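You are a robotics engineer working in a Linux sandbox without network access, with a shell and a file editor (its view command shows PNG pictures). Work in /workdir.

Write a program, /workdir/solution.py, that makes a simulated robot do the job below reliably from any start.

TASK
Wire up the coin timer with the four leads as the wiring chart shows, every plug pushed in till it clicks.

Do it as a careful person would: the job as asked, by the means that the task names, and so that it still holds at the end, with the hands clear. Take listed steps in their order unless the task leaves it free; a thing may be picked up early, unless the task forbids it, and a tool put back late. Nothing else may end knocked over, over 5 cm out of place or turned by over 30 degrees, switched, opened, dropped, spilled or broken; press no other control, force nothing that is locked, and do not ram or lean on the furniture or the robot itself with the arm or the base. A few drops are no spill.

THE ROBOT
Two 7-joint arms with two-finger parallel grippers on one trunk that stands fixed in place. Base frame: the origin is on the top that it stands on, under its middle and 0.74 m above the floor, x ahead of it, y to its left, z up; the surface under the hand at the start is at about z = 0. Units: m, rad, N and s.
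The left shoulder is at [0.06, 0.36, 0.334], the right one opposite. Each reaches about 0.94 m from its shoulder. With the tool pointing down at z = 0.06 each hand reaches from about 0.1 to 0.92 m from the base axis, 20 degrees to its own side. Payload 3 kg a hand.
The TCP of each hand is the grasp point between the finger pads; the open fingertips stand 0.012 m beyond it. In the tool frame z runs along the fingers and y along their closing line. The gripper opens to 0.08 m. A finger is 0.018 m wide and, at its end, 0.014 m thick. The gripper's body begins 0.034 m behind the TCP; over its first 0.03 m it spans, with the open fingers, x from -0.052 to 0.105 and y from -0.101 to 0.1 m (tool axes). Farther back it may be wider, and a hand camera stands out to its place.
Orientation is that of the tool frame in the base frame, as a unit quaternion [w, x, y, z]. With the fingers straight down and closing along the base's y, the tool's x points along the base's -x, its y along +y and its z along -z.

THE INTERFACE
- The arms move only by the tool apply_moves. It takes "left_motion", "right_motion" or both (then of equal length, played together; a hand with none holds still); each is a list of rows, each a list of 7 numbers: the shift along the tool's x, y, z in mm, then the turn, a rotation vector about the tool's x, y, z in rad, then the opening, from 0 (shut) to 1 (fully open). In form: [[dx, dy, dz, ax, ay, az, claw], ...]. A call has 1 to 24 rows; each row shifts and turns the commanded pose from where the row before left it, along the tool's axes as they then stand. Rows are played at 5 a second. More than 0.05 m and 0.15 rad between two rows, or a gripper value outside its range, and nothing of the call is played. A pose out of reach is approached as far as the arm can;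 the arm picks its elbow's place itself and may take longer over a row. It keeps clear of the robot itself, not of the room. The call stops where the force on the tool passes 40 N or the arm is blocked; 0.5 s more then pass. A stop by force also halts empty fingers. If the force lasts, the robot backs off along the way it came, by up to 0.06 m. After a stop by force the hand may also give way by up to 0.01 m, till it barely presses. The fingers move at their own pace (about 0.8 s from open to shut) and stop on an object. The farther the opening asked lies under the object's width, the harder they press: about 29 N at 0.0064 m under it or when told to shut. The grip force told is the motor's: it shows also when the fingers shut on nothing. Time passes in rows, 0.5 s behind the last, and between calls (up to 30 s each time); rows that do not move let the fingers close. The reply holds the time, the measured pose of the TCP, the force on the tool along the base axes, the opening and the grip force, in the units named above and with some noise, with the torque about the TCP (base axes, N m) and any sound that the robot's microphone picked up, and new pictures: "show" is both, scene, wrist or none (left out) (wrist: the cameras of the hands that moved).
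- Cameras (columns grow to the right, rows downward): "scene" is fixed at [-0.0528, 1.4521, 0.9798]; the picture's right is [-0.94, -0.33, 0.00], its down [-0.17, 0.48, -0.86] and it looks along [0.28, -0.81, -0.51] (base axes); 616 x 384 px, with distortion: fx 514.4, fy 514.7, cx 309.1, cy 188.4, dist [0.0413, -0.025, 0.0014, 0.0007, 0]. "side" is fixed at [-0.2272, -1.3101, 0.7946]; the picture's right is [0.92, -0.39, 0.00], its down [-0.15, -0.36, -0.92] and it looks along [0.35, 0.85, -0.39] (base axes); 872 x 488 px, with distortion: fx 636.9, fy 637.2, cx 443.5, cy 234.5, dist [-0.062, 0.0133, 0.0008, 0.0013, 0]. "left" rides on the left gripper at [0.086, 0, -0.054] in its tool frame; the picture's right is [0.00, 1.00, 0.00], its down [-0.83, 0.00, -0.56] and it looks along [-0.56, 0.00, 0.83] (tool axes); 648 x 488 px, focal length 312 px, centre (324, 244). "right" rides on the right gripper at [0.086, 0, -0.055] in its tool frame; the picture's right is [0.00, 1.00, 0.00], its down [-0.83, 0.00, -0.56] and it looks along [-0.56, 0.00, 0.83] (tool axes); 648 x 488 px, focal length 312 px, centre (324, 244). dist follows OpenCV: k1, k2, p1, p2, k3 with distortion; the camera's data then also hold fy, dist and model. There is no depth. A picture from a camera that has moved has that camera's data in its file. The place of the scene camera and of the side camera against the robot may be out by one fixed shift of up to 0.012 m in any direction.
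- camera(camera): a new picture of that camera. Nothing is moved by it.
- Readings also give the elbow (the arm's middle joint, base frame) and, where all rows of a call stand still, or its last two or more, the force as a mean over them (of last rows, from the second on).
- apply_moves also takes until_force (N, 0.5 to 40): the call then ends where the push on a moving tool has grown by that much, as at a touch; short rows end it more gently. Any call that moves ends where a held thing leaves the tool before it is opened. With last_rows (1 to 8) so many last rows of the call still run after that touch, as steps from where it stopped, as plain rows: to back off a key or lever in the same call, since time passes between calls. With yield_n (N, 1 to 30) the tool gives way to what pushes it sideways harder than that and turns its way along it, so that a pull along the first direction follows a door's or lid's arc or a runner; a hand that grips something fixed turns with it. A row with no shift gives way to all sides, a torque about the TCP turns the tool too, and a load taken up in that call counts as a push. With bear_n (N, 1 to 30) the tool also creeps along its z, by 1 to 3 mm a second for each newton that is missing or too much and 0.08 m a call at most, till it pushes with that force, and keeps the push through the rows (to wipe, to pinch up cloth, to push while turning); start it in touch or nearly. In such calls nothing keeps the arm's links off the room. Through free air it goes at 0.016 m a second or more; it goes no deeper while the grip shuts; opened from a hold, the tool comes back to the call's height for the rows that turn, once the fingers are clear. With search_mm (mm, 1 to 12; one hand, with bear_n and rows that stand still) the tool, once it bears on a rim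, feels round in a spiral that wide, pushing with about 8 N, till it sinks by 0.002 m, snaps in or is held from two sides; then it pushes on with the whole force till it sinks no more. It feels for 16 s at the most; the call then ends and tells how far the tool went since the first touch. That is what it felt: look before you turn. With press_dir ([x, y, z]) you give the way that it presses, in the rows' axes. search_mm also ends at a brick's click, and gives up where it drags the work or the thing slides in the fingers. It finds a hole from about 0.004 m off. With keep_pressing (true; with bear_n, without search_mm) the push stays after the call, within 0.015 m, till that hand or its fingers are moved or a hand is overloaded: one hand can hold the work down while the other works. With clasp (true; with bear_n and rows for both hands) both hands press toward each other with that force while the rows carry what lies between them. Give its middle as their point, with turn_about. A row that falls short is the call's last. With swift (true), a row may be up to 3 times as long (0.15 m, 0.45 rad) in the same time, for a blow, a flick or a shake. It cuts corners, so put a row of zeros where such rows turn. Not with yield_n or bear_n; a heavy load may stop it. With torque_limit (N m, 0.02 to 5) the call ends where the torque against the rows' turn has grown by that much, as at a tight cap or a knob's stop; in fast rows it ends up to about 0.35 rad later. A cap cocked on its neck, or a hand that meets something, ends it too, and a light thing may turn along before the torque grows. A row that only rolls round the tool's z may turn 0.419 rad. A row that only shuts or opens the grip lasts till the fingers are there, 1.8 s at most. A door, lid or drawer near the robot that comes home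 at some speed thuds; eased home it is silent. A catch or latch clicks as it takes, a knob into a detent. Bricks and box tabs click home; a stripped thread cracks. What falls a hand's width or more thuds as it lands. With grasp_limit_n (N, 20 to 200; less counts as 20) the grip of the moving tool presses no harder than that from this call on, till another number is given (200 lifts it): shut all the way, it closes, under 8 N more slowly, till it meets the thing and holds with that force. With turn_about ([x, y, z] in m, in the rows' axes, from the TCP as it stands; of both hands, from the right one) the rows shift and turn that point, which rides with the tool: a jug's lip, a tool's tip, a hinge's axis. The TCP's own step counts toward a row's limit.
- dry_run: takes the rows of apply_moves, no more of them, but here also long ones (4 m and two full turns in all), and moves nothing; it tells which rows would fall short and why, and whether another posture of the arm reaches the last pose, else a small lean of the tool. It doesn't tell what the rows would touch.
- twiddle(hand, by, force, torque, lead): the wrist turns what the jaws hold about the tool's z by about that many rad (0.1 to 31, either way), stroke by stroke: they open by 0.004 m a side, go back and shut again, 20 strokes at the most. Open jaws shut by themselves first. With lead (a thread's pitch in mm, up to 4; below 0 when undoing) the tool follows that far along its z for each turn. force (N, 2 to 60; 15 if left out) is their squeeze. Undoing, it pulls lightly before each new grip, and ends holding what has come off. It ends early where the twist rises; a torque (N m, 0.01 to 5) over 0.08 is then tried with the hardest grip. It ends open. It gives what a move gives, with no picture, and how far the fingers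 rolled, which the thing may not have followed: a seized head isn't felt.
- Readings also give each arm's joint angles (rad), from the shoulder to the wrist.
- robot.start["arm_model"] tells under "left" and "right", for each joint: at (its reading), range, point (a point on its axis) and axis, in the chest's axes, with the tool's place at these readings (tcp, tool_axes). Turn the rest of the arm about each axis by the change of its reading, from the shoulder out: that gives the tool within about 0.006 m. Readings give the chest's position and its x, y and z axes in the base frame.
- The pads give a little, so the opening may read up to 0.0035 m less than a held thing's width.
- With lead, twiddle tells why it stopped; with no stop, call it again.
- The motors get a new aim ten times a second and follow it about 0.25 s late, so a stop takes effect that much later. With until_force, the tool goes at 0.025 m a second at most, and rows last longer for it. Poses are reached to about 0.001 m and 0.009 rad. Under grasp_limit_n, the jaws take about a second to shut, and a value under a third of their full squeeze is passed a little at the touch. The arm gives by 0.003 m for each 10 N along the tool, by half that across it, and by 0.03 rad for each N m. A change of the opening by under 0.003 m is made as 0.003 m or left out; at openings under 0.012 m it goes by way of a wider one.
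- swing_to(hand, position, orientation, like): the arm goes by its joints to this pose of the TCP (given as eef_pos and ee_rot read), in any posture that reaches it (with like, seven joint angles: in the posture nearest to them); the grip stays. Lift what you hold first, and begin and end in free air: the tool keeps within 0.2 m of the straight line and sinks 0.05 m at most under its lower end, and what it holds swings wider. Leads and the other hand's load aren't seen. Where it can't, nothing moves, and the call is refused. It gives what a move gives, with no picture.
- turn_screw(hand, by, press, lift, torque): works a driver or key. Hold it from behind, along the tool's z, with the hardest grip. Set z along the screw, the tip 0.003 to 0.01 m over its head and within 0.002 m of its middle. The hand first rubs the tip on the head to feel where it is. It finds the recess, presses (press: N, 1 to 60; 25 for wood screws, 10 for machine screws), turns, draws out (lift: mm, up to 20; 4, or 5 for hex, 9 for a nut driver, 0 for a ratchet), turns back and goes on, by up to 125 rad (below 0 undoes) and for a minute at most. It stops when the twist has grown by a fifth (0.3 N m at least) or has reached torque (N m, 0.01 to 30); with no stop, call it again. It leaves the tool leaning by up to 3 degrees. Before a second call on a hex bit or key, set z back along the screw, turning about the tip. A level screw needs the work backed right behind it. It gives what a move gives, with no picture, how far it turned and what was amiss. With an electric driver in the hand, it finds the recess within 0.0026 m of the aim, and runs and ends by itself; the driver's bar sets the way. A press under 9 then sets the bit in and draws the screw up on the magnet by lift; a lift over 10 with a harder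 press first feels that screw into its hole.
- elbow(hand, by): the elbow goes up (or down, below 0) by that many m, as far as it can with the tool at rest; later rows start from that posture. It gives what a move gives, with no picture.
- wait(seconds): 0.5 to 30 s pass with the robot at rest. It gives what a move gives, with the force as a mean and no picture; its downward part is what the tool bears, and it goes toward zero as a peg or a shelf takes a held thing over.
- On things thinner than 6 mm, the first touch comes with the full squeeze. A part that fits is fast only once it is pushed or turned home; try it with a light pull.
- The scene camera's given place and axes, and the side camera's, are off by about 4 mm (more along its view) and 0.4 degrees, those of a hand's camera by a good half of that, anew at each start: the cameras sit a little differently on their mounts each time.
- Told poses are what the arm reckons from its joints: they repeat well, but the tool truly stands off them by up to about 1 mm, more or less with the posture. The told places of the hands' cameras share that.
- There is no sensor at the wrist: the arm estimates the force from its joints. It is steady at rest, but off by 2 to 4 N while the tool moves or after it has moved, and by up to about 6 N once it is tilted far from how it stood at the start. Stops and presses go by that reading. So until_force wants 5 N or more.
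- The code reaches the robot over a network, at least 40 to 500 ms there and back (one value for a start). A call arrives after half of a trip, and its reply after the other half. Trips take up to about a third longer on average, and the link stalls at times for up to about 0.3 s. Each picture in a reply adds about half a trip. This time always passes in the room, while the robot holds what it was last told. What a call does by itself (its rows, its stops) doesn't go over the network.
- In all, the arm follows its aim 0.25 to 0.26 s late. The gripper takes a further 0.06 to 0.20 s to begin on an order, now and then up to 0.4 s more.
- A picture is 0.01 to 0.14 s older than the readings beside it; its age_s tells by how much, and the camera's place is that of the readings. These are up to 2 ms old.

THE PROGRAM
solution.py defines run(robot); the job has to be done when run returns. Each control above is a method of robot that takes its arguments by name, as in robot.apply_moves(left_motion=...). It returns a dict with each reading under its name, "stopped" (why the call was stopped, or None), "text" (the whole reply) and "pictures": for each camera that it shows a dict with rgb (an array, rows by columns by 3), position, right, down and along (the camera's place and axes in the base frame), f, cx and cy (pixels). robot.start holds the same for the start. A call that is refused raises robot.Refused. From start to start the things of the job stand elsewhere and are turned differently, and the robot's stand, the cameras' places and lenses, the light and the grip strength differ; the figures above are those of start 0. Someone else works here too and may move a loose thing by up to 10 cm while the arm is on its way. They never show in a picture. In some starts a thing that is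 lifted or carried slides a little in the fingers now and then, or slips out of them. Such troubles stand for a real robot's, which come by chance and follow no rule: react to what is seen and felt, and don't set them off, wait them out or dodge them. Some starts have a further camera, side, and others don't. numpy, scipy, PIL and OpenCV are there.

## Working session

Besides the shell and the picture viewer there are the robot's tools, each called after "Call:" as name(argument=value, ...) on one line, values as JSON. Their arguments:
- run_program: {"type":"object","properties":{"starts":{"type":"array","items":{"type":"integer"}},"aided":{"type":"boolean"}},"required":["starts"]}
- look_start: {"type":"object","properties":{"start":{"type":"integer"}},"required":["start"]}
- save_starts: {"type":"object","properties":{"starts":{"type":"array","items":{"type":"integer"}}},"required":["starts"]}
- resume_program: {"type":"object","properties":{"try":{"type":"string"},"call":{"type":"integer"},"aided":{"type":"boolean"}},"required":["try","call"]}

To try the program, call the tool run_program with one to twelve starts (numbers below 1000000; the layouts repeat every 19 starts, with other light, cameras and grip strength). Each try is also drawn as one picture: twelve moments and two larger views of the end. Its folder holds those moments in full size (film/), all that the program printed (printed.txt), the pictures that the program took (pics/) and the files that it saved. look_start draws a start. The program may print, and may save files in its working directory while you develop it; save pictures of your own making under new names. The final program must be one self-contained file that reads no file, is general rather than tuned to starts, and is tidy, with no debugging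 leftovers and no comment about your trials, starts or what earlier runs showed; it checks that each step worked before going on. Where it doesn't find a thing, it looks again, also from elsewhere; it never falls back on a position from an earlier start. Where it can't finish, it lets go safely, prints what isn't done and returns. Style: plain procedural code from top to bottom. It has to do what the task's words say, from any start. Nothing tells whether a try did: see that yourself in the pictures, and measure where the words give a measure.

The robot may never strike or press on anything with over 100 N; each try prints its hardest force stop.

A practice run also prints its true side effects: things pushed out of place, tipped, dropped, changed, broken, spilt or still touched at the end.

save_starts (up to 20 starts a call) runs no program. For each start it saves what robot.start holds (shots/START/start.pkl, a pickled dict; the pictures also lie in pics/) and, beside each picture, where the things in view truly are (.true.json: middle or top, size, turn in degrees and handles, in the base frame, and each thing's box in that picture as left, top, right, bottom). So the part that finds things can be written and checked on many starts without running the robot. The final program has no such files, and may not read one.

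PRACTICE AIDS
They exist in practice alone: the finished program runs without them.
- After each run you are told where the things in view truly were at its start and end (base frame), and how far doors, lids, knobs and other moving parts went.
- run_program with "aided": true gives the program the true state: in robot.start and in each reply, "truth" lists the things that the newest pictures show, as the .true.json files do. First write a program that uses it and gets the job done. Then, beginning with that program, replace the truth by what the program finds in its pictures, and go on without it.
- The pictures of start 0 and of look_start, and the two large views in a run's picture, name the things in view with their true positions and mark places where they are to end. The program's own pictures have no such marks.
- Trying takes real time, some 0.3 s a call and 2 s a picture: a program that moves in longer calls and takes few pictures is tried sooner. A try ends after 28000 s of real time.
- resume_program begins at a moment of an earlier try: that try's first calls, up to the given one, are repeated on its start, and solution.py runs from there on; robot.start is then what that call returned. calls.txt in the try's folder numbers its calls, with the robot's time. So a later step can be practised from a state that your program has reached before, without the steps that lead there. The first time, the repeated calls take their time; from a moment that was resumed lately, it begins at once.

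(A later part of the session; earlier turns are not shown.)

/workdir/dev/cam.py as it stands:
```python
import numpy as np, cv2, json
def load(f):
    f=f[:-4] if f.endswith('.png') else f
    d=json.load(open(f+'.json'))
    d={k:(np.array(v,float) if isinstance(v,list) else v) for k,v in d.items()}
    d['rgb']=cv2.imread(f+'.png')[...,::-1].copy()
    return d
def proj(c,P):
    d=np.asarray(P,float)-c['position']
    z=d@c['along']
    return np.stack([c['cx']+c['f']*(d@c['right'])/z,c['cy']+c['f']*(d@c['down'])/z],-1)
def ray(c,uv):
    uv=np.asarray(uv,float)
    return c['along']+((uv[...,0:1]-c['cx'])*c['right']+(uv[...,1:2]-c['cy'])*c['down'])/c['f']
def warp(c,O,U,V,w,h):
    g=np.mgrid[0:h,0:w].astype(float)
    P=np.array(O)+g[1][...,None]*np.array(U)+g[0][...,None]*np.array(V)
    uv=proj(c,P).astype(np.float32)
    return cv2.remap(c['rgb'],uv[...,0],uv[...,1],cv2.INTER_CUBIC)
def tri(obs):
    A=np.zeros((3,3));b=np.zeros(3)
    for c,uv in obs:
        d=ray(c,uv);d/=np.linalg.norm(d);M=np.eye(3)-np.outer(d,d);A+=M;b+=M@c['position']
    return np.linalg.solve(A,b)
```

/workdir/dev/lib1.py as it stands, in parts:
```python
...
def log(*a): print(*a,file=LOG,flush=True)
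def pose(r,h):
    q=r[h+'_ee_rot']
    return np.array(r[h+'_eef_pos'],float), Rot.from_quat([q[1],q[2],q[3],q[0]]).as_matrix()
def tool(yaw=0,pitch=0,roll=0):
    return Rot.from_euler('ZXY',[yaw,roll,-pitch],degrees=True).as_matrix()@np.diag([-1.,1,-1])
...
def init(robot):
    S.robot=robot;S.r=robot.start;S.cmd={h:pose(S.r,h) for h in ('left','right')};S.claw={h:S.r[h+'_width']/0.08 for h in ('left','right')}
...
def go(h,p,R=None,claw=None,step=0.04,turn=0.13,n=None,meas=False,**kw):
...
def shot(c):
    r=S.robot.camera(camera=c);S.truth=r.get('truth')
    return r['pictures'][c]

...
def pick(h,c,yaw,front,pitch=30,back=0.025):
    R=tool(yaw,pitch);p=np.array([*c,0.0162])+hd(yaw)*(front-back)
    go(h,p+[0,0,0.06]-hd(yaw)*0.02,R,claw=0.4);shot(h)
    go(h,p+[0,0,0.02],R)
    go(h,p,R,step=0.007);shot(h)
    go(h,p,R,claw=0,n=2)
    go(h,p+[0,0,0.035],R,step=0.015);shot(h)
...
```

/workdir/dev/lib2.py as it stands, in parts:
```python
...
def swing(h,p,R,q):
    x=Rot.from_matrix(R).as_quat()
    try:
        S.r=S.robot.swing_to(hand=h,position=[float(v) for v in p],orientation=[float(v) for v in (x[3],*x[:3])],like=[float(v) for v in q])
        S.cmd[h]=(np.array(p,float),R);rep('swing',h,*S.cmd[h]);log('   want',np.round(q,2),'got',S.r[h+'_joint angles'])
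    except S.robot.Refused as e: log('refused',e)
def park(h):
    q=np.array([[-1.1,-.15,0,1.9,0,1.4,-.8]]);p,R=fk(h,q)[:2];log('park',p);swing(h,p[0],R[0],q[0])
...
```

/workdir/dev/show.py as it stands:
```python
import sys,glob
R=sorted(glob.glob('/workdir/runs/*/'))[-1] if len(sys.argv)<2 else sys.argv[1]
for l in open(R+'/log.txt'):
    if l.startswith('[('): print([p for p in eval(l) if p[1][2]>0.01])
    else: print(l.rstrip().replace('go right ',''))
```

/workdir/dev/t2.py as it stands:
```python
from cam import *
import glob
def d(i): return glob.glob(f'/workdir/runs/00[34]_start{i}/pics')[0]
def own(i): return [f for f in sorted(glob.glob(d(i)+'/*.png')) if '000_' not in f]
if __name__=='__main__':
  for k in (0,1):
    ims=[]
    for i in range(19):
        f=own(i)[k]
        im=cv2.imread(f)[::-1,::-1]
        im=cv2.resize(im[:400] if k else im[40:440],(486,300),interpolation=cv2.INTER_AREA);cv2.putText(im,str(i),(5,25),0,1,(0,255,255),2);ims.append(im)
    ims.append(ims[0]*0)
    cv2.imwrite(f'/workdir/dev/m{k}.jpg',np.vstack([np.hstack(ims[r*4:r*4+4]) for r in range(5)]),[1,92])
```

View /workdir/dev/s.png

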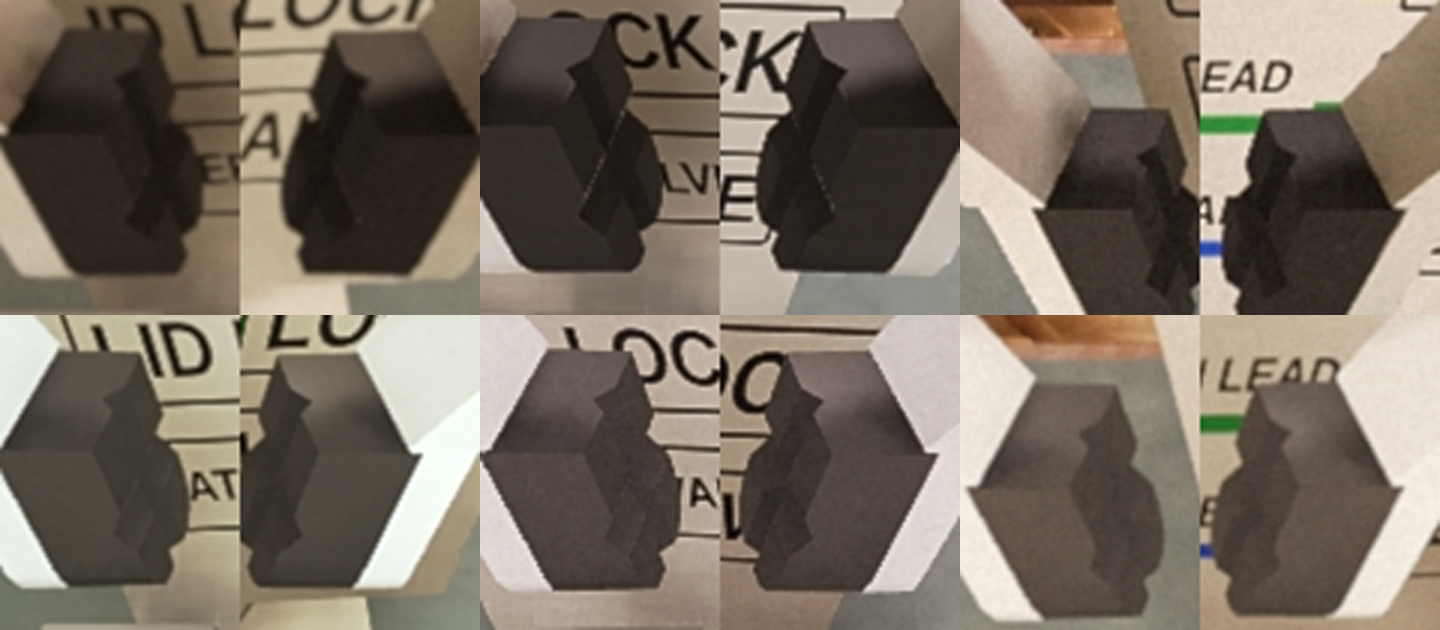

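```bash
cd /workdir/dev; cat > t7.py <<'E'
import glob,cv2,numpy as np,pickle
from cam import *
from t2 import own
from scipy.spatial.transform import Rotation as Rot
def mount(i,h):
    st=pickle.load(open(f'/workdir/shots/{i}/start.pkl','rb'));q=st[h+'_ee_rot'];R=Rot.from_quat([*q[1:],q[0]]).as_matrix();p=np.array(st[h+'_eef_pos']);c=st['pictures'][h]
    return dict(position=R.T@(np.array(c['position'])-p),f=c['f'],cx=c['cx'],cy=c['cy'],**{k:R.T@np.array(c[k]) for k in ('right','down','along')})
if __name__=='__main__':
  out=[]
  for X in (.009,-.009):
    W=[]
    for i in range(19):
        for h,k in (('right',0),('left',3)):
            c=mount(i,h);c['rgb']=cv2.imread(own(i)[k])
            if X>0 and i<5: print(i,h,c['position'].round(4),c['along'].round(3),c['right'].round(3),c['f'])
            for s in (1,-1):
                W.append(warp(c,(X,s*.03,-.04 if X>0 else -.03),(0,s*.0001,0),(0,0,.0001),350,600).astype(np.float32).mean(2))
    W=[np.log(w+10) for w in W];W=[(w-w.mean())/w.std() for w in W]
    ref=W[0];y0,y1=(150,540) if X>0 else (130,500)
    for it in range(3):
        S=[]
        for w in W:
            r=cv2.matchTemplate(cv2.copyMakeBorder(w,60,60,60,60,cv2.BORDER_REPLICATE),ref[y0:y1,70:270],cv2.TM_CCOEFF_NORMED)[y0:y0+121,70:191]
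            S.append(np.array(cv2.minMaxLoc(r)[3])-60)
        S=np.array(S,float);S-=S.mean(0)
        ref=np.mean([cv2.warpAffine(w,np.float32([[1,0,-s[0]],[0,1,-s[1]]]),(350,600),borderMode=cv2.BORDER_REPLICATE) for w,s in zip(W,S)],0)
    print(S.std(0))
    im=cv2.cvtColor(cv2.resize(cv2.normalize(ref,None,0,255,cv2.NORM_MINMAX).astype(np.uint8),None,fx=1.6,fy=1.6),cv2.COLOR_GRAY2BGR)
    for k in range(0,35,5): cv2.line(im,(k*16,0),(k*16,960),(0,200,255),1);cv2.putText(im,str(30+k),(k*16+2,15),0,.5,(0,0,255))
    for k in range(0,60,5): cv2.line(im,(0,k*16),(560,k*16),(0,200,255),1);cv2.putText(im,str(k-(40 if X>0 else 30)),(2,k*16-2),0,.5,(0,0,255))
    out.append(im)
  cv2.imwrite('s.png',np.hstack(out))
E
python t7.py
```

```text
0 right [ 0.0848 -0.0004 -0.0543] [-0.564  0.     0.826] [-0.001  1.    -0.002] 312.1
0 left [ 0.0858  0.0002 -0.0544] [-0.563  0.     0.826] [-0.001  1.    -0.001] 312.1
1 right [ 0.0864  0.0007 -0.0538] [-0.562  0.     0.827] [-0.     1.    -0.001] 312.1
1 left [ 0.0856 -0.0001 -0.0541] [-0.562 -0.001  0.828] [-0.001  1.     0.001] 312.1
2 right [ 0.0847  0.0008 -0.0541] [-0.562  0.001  0.827] [0.001 1.    0.   ] 312.1
2 left [ 0.086   0.0003 -0.0541] [-0.563  0.001  0.826] [ 0.001  1.    -0.001] 312.1
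3 right [ 0.0847 -0.0001 -0.0536] [-0.56  -0.001  0.828] [0.002 1.    0.002] 312.1
3 left [ 0.086   0.0002 -0.0541] [-0.562 -0.002  0.828] [0.    1.    0.002] 312.1
4 right [ 0.0868  0.0001 -0.0538] [-0.562  0.     0.827] [0. 1. 0.] 312.1
4 left [ 0.0853  0.0002 -0.0542] [-0.562  0.     0.827] [ 0.001  1.    -0.   ] 312.1
[21.09188364 21.99579726]
[19.45634007 24.7910206 ]
```

View /workdir/dev/s.png

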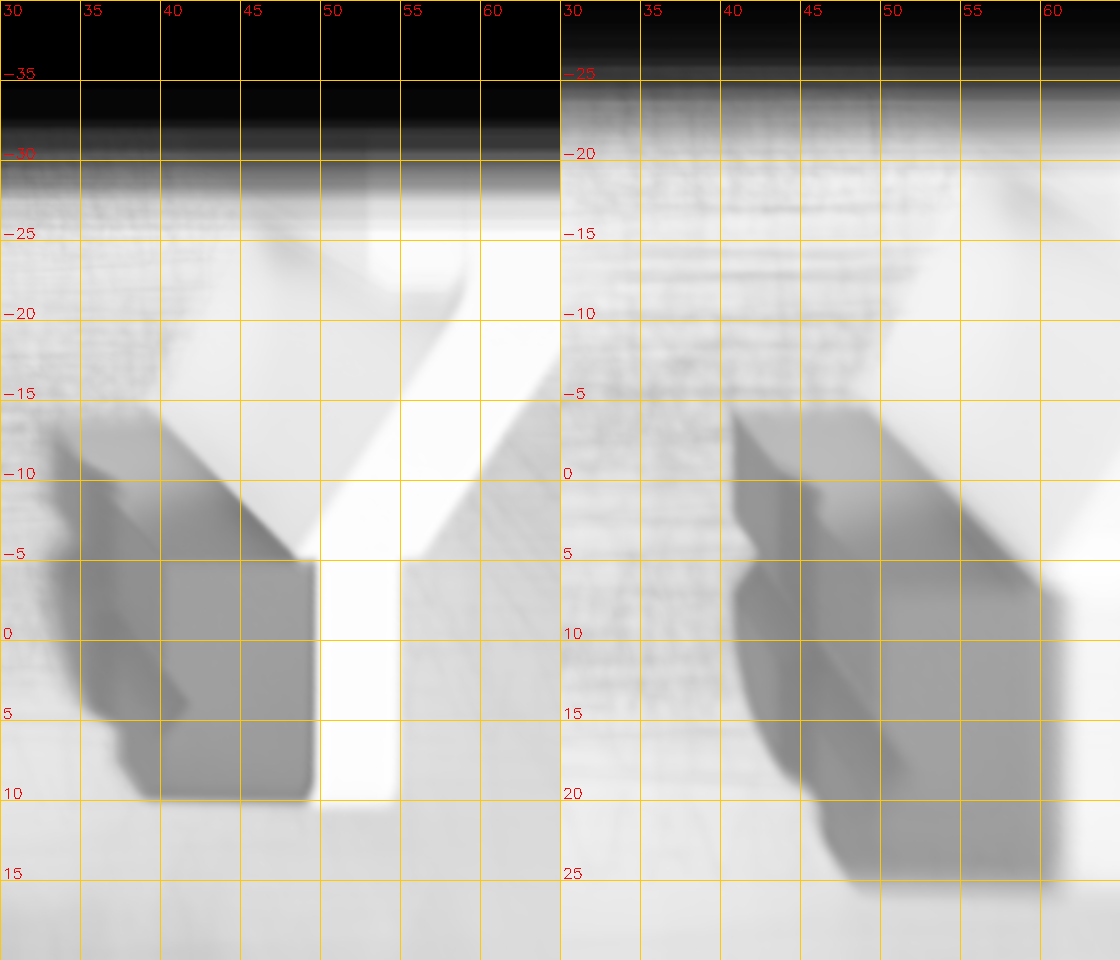

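```bash
cd /workdir/dev; cat > per.py <<'E'
import numpy as np,cv2,pickle,glob
from cam import load
from t2 import own
from t7 import mount
from scipy.ndimage import map_coordinates
def project(cam,P):
    d=np.asarray(P,float)-cam['position'];z=np.maximum(d@cam['along'],1e-3)
    return np.stack([cam['cx']+cam['f']*(d@cam['right'])/z,cam['cy']+cam['f']*(d@cam['down'])/z],-1)
def sample(cam,img,P):
    uv=project(cam,P).astype(np.float32)
    return cv2.remap(img,uv[...,0],uv[...,1],cv2.INTER_LINEAR)
def grid(*axes): return np.stack(np.meshgrid(*axes,indexing='ij'),-1)
PAD=[((9,9.6,-4),(9,9.6,9),(0,1,0)),((8,8.55,-5),(-8,9.25,-4.6),(0,1,0)),((9,1,10.1),(9,8.5,10.1),(0,0,1)),((-9,1.5,-4.6),(-9,8,-4.6),(0,0,-1)),((-9,.7,-3),(-9,.7,2),(0,-1,0))]
def cam_offset(cam,width):
    grey=np.log(cam['rgb'].astype(np.float32).mean(2)+20)
    pts=np.concatenate([np.linspace(a,b,8) for a,b,_ in PAD])/1000+[0,width/2,0]
    out=np.repeat([n for *_,n in PAD],8,0)/1000
    pts=np.r_[pts,pts*[1,-1,1]];out=np.r_[out,out*[1,-1,1]]
    best=np.zeros(3)
    for span,gap in ((.008,1.2),(.0016,.5),(.0004,.4)):
        t=best+grid(*[np.linspace(-span,span,17)]*3).reshape(-1,1,3)
        s=np.tanh(2*(sample(cam,grey,pts+out*gap-t)-sample(cam,grey,pts-out*gap-t))).mean(1)
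        best=t[s.argmax(),0]
    return best,s.max()
def pics(i):
    out=[]
    for k,f in enumerate(own(i)):
        h='right' if 'right' in f else 'left';m=mount(i,h);m['rgb']=load(own(i)[0 if h=='right' else 3])['rgb']
        c=load(f);t,_=cam_offset(m,.0801)
        R=np.c_[c['right'],c['down'],c['along']]@np.c_[m['right'],m['down'],m['along']].T
        c['position']=c['position']+R@t;out.append(c)
    return out
if __name__=='__main__':
    T=[]
    for i in range(19):
        for h,ks in (('right',(0,1)),('left',(3,4))):
            m=mount(i,h);o=[]
            for f in [f'/workdir/shots/{i}/pics/000_{h}.png']+[own(i)[k] for k in ks]:
                m['rgb']=load(f)['rgb'];t,s=cam_offset(m,.0801);o.append([*t*1000,s])
            o=np.array(o);T.append(o)
    T=np.array(T);print('mean',T.mean((0,1)),'sd between',T.mean(1).std(0),'sd within',T.std(1).mean(0),'worst',np.ptp(T,axis=1).max(0),'min score',T[...,3].min(0),np.abs(T).max((0,1)))
    pickle.dump([pics(i) for i in range(19)],open('survey.pkl','wb'))
E
time python per.py
```

```text
mean [ 0.13333333 -0.34429825 -0.04473684  0.74045413] sd between [2.1162522  1.6123712  2.67589168 0.04818535] sd within [0.10483074 0.04984897 0.07945199 0.06249945] worst [2.7        1.85       2.1        0.39781511] min score [0.4643802  0.65963101 0.50644481] [5.05       3.45       7.55       0.91998923]
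real	0m24.143s
user	0m19.064s
sys	0m6.112s
```

```bash
cd /workdir/dev; cat > t8.py <<'E'
from per import *
from cam import tri,warp
SV=pickle.load(open('survey.pkl','rb'))
OFF={i:(0,0) for i in range(19)};OFF.update({i:(0,.05) for i in (5,12,13,15,18)});OFF.update({8:(0,.1),10:(0,-.05),17:(-.05,-.05)})
if __name__=='__main__':
  rows=[]
  for k in (1,2,4):
    W=[warp(SV[i][k],(.4405+OFF[i][0],.43+OFF[i][1],.16),(0,-.00045,0),(0,0,-.00045),1500,370).astype(np.float32) for i in range(19)]
    im=np.median(W,0).astype(np.uint8).copy()
    for y in range(-24,43,2): cv2.line(im,(int((43-y)/.045),360),(int((43-y)/.045),370),(255,255,0));cv2.putText(im,str(y),(int((43-y)/.045)-8,355),0,.4,(255,255,0))
    for z in range(0,16,1): cv2.putText(im,'-'+str(z),(0,int((16-z)/.045)+4),0,.4,(255,255,0))
    rows.append(im)
  cv2.imwrite('s.png',np.vstack(rows)[...,::-1])
E
python t8.py
```

```text
(no output)
```

View /workdir/dev/s.png

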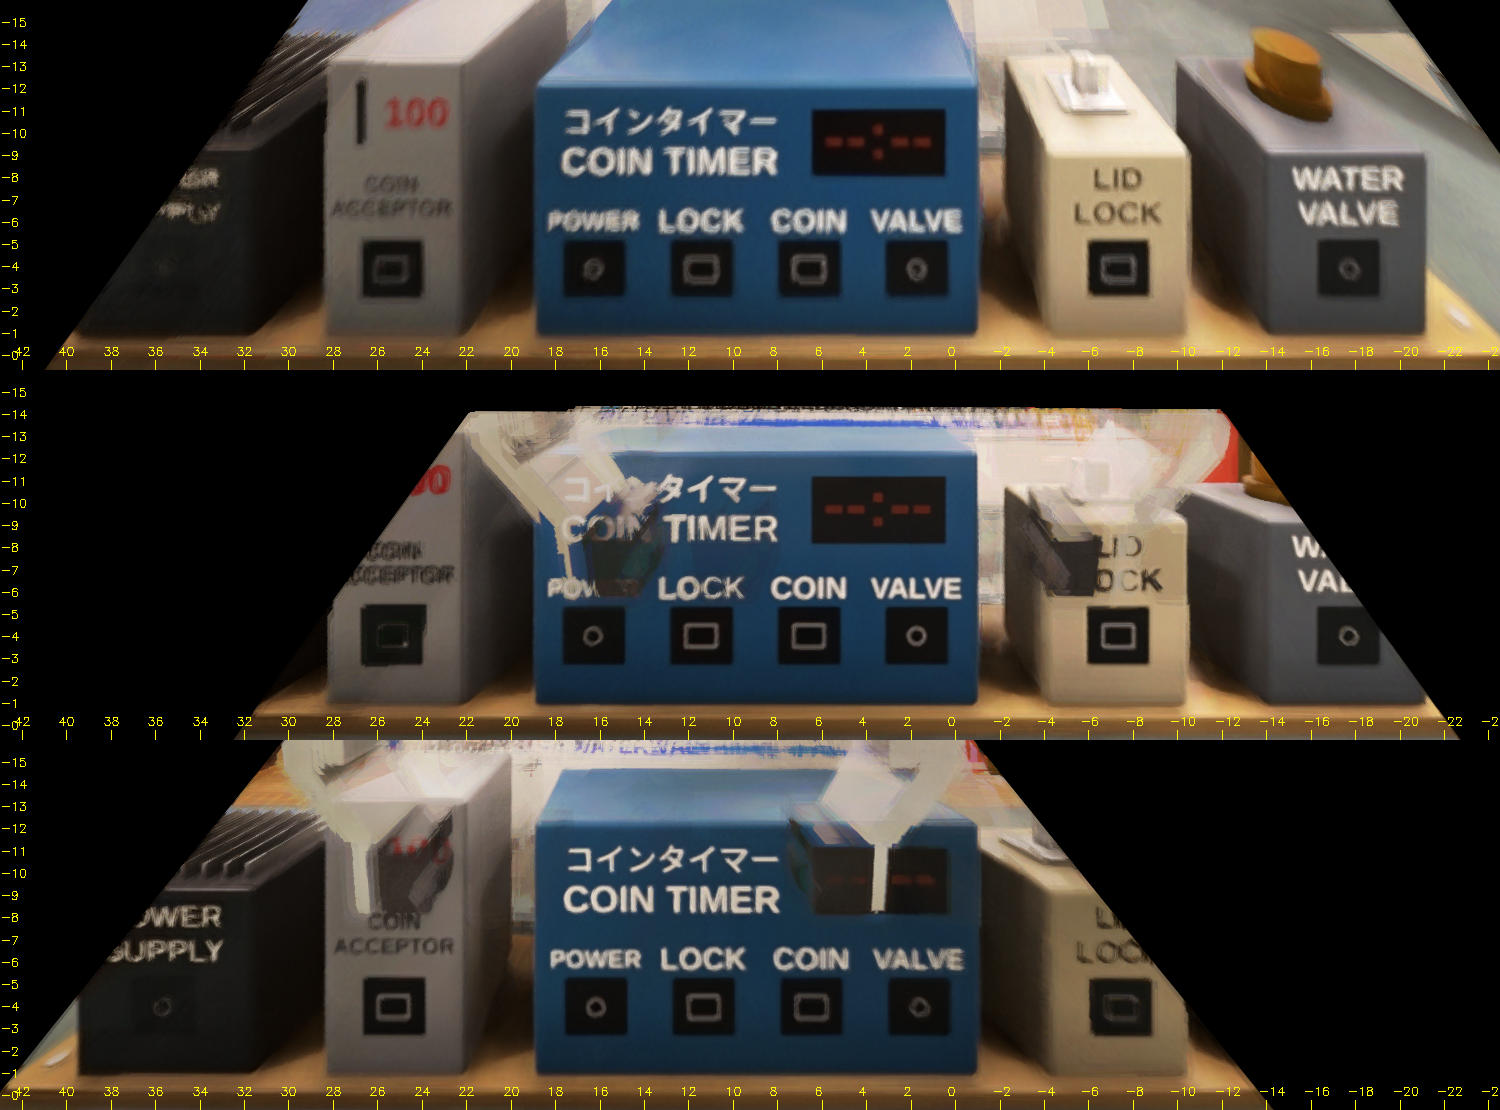

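```bash
cd /workdir/dev; cat > t9.py <<'E'
from per import *
import json
from t8 import SV,OFF
def truth(i):
    T={}
    for c in ('scene','side','left','right'):
        try: d=json.load(open(f'/workdir/shots/{i}/pics/000_{c}.true.json'))
        except: continue
        for t in (d['things'] if isinstance(d,dict) else d):
            if 'plug' in t['name']: T[(t['name'].split()[0],*t['centre'])]=(t['yaw']+90,t['tilt'])
    return [(k[0],np.array(k[1:]),v[0],v[1]) for k,v in T.items()]
if __name__=='__main__':
  D={}
  for i in range(19):
    for k,c in enumerate(SV[i]):
        hsv=cv2.cvtColor(cv2.GaussianBlur(c['rgb'],(0,0),1).astype(np.float32),cv2.COLOR_RGB2HSV)
        o=np.array([*OFF[i],0])
        L=[(n,p+[-.002,0,.007]) for n,p,*_ in truth(i)]+[('timer',o+[.44,.09,.02]),('board',o+[.432,.09,.01]),('table',o+[.3,.22,0]),('table',o+[.41,.32,0]),('bluetable',o+[.35,.55,0]),('edge',o+[.35,.45,0]),('stand',o+[.3,-.3,.03])]
        for n,p in L:
            u,v=project(c,p)
            if 5<u<640 and 5<v<320: D.setdefault(n,[]).append(hsv[int(v),int(u)])
  for n,a in D.items():
    a=np.array(a);a[:,0]=(a[:,0]+30)%360-30
    print(n,len(a),*[np.percentile(a[:,j],[1,10,50,90,99]).round(2 if j==1 else 0) for j in range(3)])
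  print([len(truth(i)) for i in range(19)],sorted({(round(p[2],3),t) for i in range(19) for _,p,_,t in truth(i)}))
E
python t9.py
```

```text
green 124 [102. 113. 122. 127. 135.] [0.19 0.31 0.53 0.67 0.73] [100. 119. 168. 214. 249.]
red 183 [0. 2. 2. 4. 5.] [0.64 0.74 0.85 0.9  0.92] [160. 175. 209. 243. 254.]
blue 183 [217. 220. 223. 225. 228.] [0.42 0.57 0.75 0.82 0.85] [122. 150. 190. 222. 236.]
yellow 131 [46. 49. 52. 58. 60.] [0.16 0.39 0.75 0.89 0.94] [215. 226. 252. 255. 255.]
timer 95 [ -2.  24. 205. 210. 300.] [0.01 0.1  0.63 0.7  0.72] [ 48.  53.  70. 104. 132.]
board 95 [27. 28. 31. 36. 60.] [0.09 0.17 0.57 0.66 0.7 ] [ 43.  59.  89. 136. 164.]
table 149 [  3.  22.  51. 122. 210.] [0.01 0.04 0.14 0.55 0.8 ] [ 26.  68. 111. 164. 208.]
edge 36 [ 11.  35.  58. 118. 146.] [0.01 0.05 0.13 0.3  0.47] [110. 126. 156. 183. 201.]
stand 28 [29. 30. 33. 37. 39.] [0.43 0.46 0.52 0.67 0.73] [103. 117. 181. 218. 227.]
bluetable 4 [220. 222. 231. 245. 248.] [0.1  0.1  0.11 0.16 0.17] [112. 115. 128. 139. 141.]
[8, 8, 8, 8, 8, 8, 8, 8, 8, 8, 8, 8, 8, 8, 8, 8, 8, 8, 8] [(np.float64(0.007), 88), (np.float64(0.007), 89), (np.float64(0.007), 90)]
```

```bash
cd /workdir/dev; cat > t10.py <<'E'
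from t9 import *
from cam import warp
L=[]
for i in range(19):
    for k in (0,3):
        c=SV[i][k];hsv=cv2.cvtColor(cv2.GaussianBlur(c['rgb'],(0,0),1).astype(np.float32),cv2.COLOR_RGB2HSV)
        s=[]
        for n,p,*_ in truth(i):
            u,v=project(c,p+[-.002,0,.007])
            if 5<u<640: s.append(hsv[int(v),int(u),1])
        L.append((min(s),i,k))
L.sort();print(L[:6])
ims=[warp(SV[i][k],(.46+OFF[i][0],.56+OFF[i][1],.007),(0,-.0012,0),(-.0012,0,0),750,260) for _,i,k in L[:6]+L[-2:]]
cv2.imwrite('s.png',np.vstack([np.hstack(ims[r:r+2]) for r in range(0,8,2)])[...,::-1])
E
python t10.py
```

```text
[(np.float32(0.13333334), 16, 3), (np.float32(0.14741036), 17, 3), (np.float32(0.16141732), 12, 0), (np.float32(0.17857143), 12, 3), (np.float32(0.18431373), 16, 0), (np.float32(0.19004525), 5, 3)]
```

View /workdir/dev/s.png

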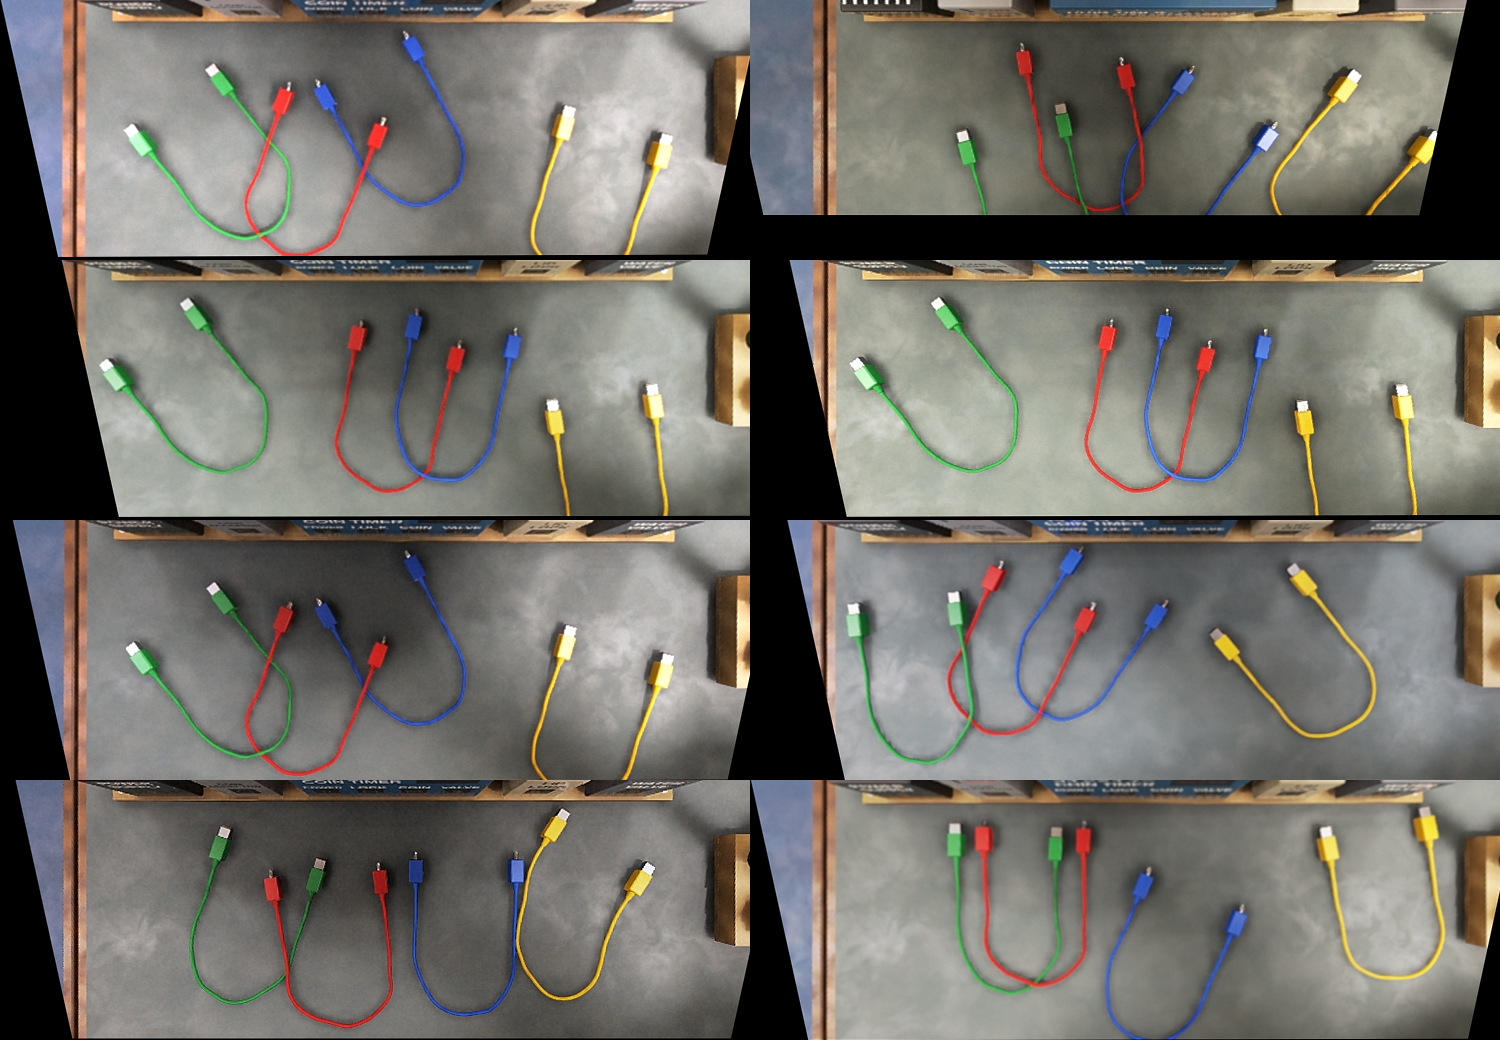

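```bash
cd /workdir; cat dev/lib1.py dev/lib2.py > solution.py; cat >> solution.py <<'E'
def quiet(*a,**k):
    global rep
    old=rep;rep=lambda *a:None
    go(*a,**k);rep=old
def test(h,y,tip):
    R=tool(0,30);z=0.0425+0.0092;x0=0.440-0.028-tip
    go(h,[x0-0.04,y,z+0.03],R,step=0.02)
    for ax in (1,2):
      out=[]
      for d in (-3,-2,-1,0,1,2,3):
        p=np.array([x0-.003,y,z]);p[ax]+=d/1000
        quiet(h,p,R,meas=True);quiet(h,p,R,meas=True)
        quiet(h,p+[.007,0,0],R,step=.002,meas=True,until_force=6)
        e=(pose(S.r,h)[0]-[x0,y,z])*1000
        out.append((d,np.round(e,1).tolist(),S.r[h+'_force'][0],'STOP' if S.r['stopped'] else '',S.r.get('heard') or ''))
        quiet(h,p,R,meas=True)
      log(ax,*out)
    log(truth())
    p=np.array([x0-.003,y,z]);quiet(h,p,R,meas=True);quiet(h,p,R,meas=True)
    for k in range(1,12):
        quiet(h,p+[.002*k,0,0],R)
        log(k,np.round((pose(S.r,h)[0]-[x0,y,z])*1000,1),S.r[h+'_force'],S.r.get('heard'))
        if S.r.get('heard'): break
    log(truth());p=S.cmd[h][0]
    for k in range(1,7):
        quiet(h,p-[.001*k,0,0],R)
        log(-k,np.round((pose(S.r,h)[0]-[x0,y,z])*1000,1),S.r[h+'_force'],S.r.get('heard'))
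    log(truth())
    go(h,pose(S.r,h)[0],R,claw=0.35,n=3,meas=True)
    go(h,p+[-0.03,0,0.06],R,step=0.015);log(truth())
def run(robot):
    init(robot)
    go('right',[0.45,-0.14,0.39],tool())
    park('left');h='right'
    swing(h,[.33,.2,.28],tool(0,10),[2.13,0.45,-1.08,1.92,0.29,0.94,0.95])
    pick(h,(0.382,0.275),9,0.013,back=.028)
    test(h,.1145,.012)
    pick(h,(0.384,0.016),-7,0.015,back=.028)
    test(h,.0176,.008)
E
```

```text
(no output)
```

Call:
run_program(starts=[0], aided=true)

```text
start 0: the program ran to its end; ended at 163 s after 180 calls; force stops 0; side effects: none; picture: runs/010_start0/film.png
truly, at the start (base frame, m): green lead middle [0.263, 0.317, 0.003]; green plug middle [0.362, 0.394, 0.007], turned -81.0 degrees; green plug middle [0.382, 0.275, 0.007], turned -81.0 degrees; red lead middle [0.283, 0.088, 0.003]; red plug middle [0.398, 0.135, 0.007], turned -97.0 degrees; red plug middle [0.384, 0.016, 0.007], turned -97.0 degrees; blue lead middle [0.28, -0.008, 0.004]; blue plug middle [0.375, 0.071, 0.007], turned -79.0 degrees; blue plug middle [0.398, -0.047, 0.007], turned -79.0 degrees; yellow lead middle [0.26, -0.194, 0.003]; yellow plug middle [0.361, -0.12, 0.007], turned -83.0 degrees; yellow plug middle [0.377, -0.239, 0.007], turned -83.0 degrees; wiring chart middle [0.641, 0.073, 0.163], turned -87.0 degrees
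truly, at the end (base frame, m): green lead middle [0.309, 0.216, 0.011]; green plug middle [0.361, 0.381, 0.007], turned -38.0 degrees; green plug middle [0.428, 0.114, 0.042], turned -90.0 degrees; red lead middle [0.305, 0.075, 0.012]; red plug middle [0.398, 0.135, 0.007], turned -96.0 degrees; red plug middle [0.426, 0.018, 0.043], turned -90.0 degrees; blue lead middle [0.28, -0.008, 0.004]; blue plug middle [0.375, 0.071, 0.007], turned -79.0 degrees; blue plug middle [0.398, -0.047, 0.007], turned -79.0 degrees; yellow lead middle [0.26, -0.194, 0.003]; yellow plug middle [0.361, -0.12, 0.007], turned -83.0 degrees; yellow plug middle [0.377, -0.239, 0.007], turned -83.0 degrees; wiring chart middle [0.641, 0.073, 0.163], turned -87.0 degrees; tall bamboo middle [0.365, -0.33, 0.099], turned -55.0 degrees; purple kale rosette middle [0.29, -0.345, 0.044], turned -90.0 degrees; short bamboo middle [0.365, -0.385, 0.069], turned -140.0 degrees
```

```bash
cd /workdir; python dev/show.py | grep -v '^t ' | tail -n +6 | cut -c1-430
```

```text
1 (-3, [0.7, -2.6, -0.2], -1.0, 'STOP', '') (-2, [0.6, -2.3, -0.2], -1.1, 'STOP', '') (-1, [2.6, -0.9, -0.4], -0.8, 'STOP', '') (0, [3.5, -0.2, -0.6], -2.6, '', '') (1, [0.7, 1.0, -0.5], 1.2, 'STOP', '') (2, [0.9, 2.7, -0.2], 1.1, 'STOP', '') (3, [0.6, 3.6, 0.0], -0.8, 'STOP', '')
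2 (-3, [1.6, 0.0, -3.0], -0.1, 'STOP', '') (-2, [2.4, 0.2, -1.3], 2.3, 'STOP', '') (-1, [3.1, 0.0, -1.4], -1.2, '', '') (0, [2.1, 0.5, -0.7], -1.8, 'STOP', '') (1, [3.4, -0.2, 0.8], -0.9, 'STOP', '') (2, [2.9, -0.4, 1.8], -2.6, '', '') (3, [3.7, -0.6, 2.5], -1.9, '', '')
[('g', [0.412, 0.114, 0.046], -90.0, 91)]
1 [-0.8 -0.2 -0.2] [-0.2, -0.7, 0.8] None
2 [ 1.2  0.4 -0.5] [0.5, 0.6, 0.8] None
3 [ 2.9 -0.3  0.1] [-0.9, -1.3, 0.7] None
4 [ 4.  -0.3 -0.2] [-2.9, -0.4, -0.2] None
5 [ 6.8 -0.3  0. ] [-2.5, 0.8, 0.2] None
6 [ 7.2 -0.3 -0.2] [-5.2, -0.4, 1.5] None
7 [ 8.3 -0.4  0.2] [-9.6, 0.4, 1.7] None
8 [ 8.7 -0.4  0.2] [-12.4, -0.9, 2.5] None
9 [ 9.2 -0.3  0.3] [-15.5, -2.1, 2.1] None
10 [10.1  0.   0.2] [-17.8, -3.6, 2.9] None
11 [13.8 -0.3  0.3] [-13.0, -2.8, 3.1] snap
[('g', [0.428, 0.114, 0.042], -90.0, 91)]
-1 [13.8 -0.3  0.3] [-13.1, -2.9, 3.1] None
-2 [13.8 -0.3  0.3] [-9.7, -2.7, 2.6] None
-3 [13.8 -0.4  0.3] [-7.2, -1.1, 1.8] None
-4 [13.7 -0.3  0.2] [-4.1, -1.6, 2.0] None
-5 [13.7 -0.4  0.2] [-1.0, -0.4, 1.5] None
-6 [13.6 -0.4  0.1] [2.4, 1.0, 1.1] None
[('g', [0.428, 0.114, 0.041], -90.0, 92)]
[('g', [0.428, 0.114, 0.042], -90.0, 92)]
1 (-3, [-1.0, -3.2, -0.6], -0.4, 'STOP', '') (-2, [-0.6, -0.1, -1.3], -1.3, 'STOP', '') (-1, [-0.3, -0.3, -0.1], -2.1, 'STOP', '') (0, [-0.5, -0.2, -0.4], 1.0, 'STOP', '') (1, [-0.4, 0.1, -0.4], -0.2, 'STOP', '') (2, [0.5, 0.9, 0.0], -0.8, 'STOP', '') (3, [0.5, 0.9, -0.7], -0.6, 'STOP', '')
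2 (-3, [-0.9, 0.7, -2.7], 0.9, 'STOP', '') (-2, [1.5, 0.6, -2.0], -2.5, 'STOP', '') (-1, [-0.6, 0.5, -1.8], -0.4, 'STOP', '') (0, [1.8, 0.2, -0.8], -0.1, 'STOP', '') (1, [-0.1, 0.1, 0.6], -2.0, 'STOP', '') (2, [2.1, -0.1, 1.0], -4.0, '', '') (3, [0.7, -0.3, 2.1], 0.6, 'STOP', '')
[('g', [0.428, 0.114, 0.042], -90.0, 92), ('r', [0.415, 0.018, 0.045], -89.0, 85)]
1 [-1.4  0.7  0.2] [1.3, 0.2, 0.3] None
2 [0.8 0.3 0.1] [1.1, 1.7, 1.1] None
3 [1.8 0.2 1.1] [-3.9, 1.1, 2.9] None
4 [2.4 0.  0.8] [-4.6, 1.5, 2.5] None
5 [4.  0.1 0.8] [-9.0, -2.4, 5.3] None
6 [4.6 0.4 0.8] [-11.0, -3.2, 4.3] None
7 [5.5 0.3 1. ] [-15.0, -3.1, 4.8] None
8 [8.9 0.4 0.6] [-10.0, -1.8, 5.2] snap
[('g', [0.428, 0.114, 0.042], -90.0, 92), ('r', [0.426, 0.018, 0.043], -90.0, 87)]
-1 [8.9 0.4 0.6] [-6.3, -1.1, 5.0] None
-2 [8.9 0.4 0.5] [-3.6, -0.1, 4.5] None
-3 [8.9 0.4 0.5] [-0.4, -0.6, 4.3] None
-4 [8.9 0.4 0.5] [2.7, 0.6, 4.3] None
-5 [8.9 0.3 0.4] [5.3, 1.4, 4.2] None
-6 [8.7 0.4 0.4] [7.1, 1.3, 3.3] None
[('g', [0.428, 0.114, 0.042], -90.0, 92), ('r', [0.426, 0.018, 0.043], -90.0, 88)]
[('g', [0.428, 0.114, 0.042], -90.0, 92), ('r', [0.426, 0.018, 0.043], -90.0, 88)]
```

```bash
cd /workdir; python - <<'E'
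import pickle,numpy as np
for i in range(19):
    st=pickle.load(open(f'shots/{i}/start.pkl','rb'))
    print(i,*[(st[h+'_eef_pos'],np.round(st[h+'_ee_rot'],1).tolist()[1]) for h in ('left','right')],end=' | ' if i%2==0 else '\n')
print(st.keys())
E
cat runs/008_start0/calls.txt | head -8
```

```text
0 ([0.4856, 0.4238, 0.3935], 0.0) ([0.643, -0.1385, 0.395], 0.0) | 1 ([0.4669, 0.4197, 0.3065], 0.0) ([0.5328, -0.0187, 0.4048], 0.0)
2 ([0.456, 0.3246, 0.31], -0.0) ([0.4802, -0.0672, 0.3769], -0.0) | 3 ([0.4659, 0.428, 0.3465], 0.0) ([0.6103, -0.1022, 0.3054], 0.0)
4 ([0.4934, 0.3433, 0.3318], 0.0) ([0.5149, -0.1007, 0.3194], 0.0) | 5 ([0.4369, 0.5087, 0.347], 0.0) ([0.6229, -0.0328, 0.331], 0.0)
6 ([0.5194, 0.406, 0.3103], 0.0) ([0.5867, -0.1205, 0.3125], 0.0) | 7 ([0.4169, 0.3135, 0.3578], 0.0) ([0.6068, -0.0609, 0.3501], 0.0)
8 ([0.4486, 0.4651, 0.3074], 0.0) ([0.4762, 0.0919, 0.3878], 0.0) | 9 ([0.5267, 0.3653, 0.3378], 0.0) ([0.5249, -0.0463, 0.3921], 0.0)
10 ([0.5685, 0.3152, 0.3512], 0.0) ([0.5929, -0.2134, 0.4087], 0.0) | 11 ([0.4925, 0.4304, 0.3289], 0.0) ([0.5634, -0.0312, 0.3064], 0.0)
12 ([0.4275, 0.5243, 0.3593], 0.0) ([0.4848, 0.0189, 0.3228], 0.0) | 13 ([0.4534, 0.4958, 0.3082], 0.0) ([0.6323, -0.0407, 0.3187], 0.0)
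14 ([0.4619, 0.3825, 0.3163], 0.0) ([0.5507, -0.1081, 0.394], 0.0) | 15 ([0.4349, 0.4623, 0.3862], 0.0) ([0.5342, 0.01, 0.3657], 0.0)
16 ([0.4728, 0.4493, 0.3613], 0.0) ([0.6183, -0.0527, 0.305], 0.0) | 17 ([0.5497, 0.3307, 0.369], 0.0) ([0.6327, -0.1934, 0.314], 0.0)
18 ([0.4232, 0.386, 0.3997], -0.0) ([0.6381, -0.0059, 0.3148], 0.0) | dict_keys(['stopped', 'text', 'time', 'left_eef_pos', 'left_ee_rot', 'left_force', 'left_moment', 'left_width', 'left_finger_force', 'left_joint angles', 'left_elbow', 'right_eef_pos', 'right_ee_rot', 'right_force', 'right_moment', 'right_width', 'right_finger_force', 'right_joint angles', 'right_elbow', 'chest position', 'chest axes', 'pictures', 'arm_model'])
1 1.7 s apply_moves
2 4.2 s swing_to
3 8.1 s swing_to
4 8.1 s camera
5 10.4 s apply_moves
6 10.4 s camera
7 11.4 s apply_moves
8 12.6 s apply_moves
```

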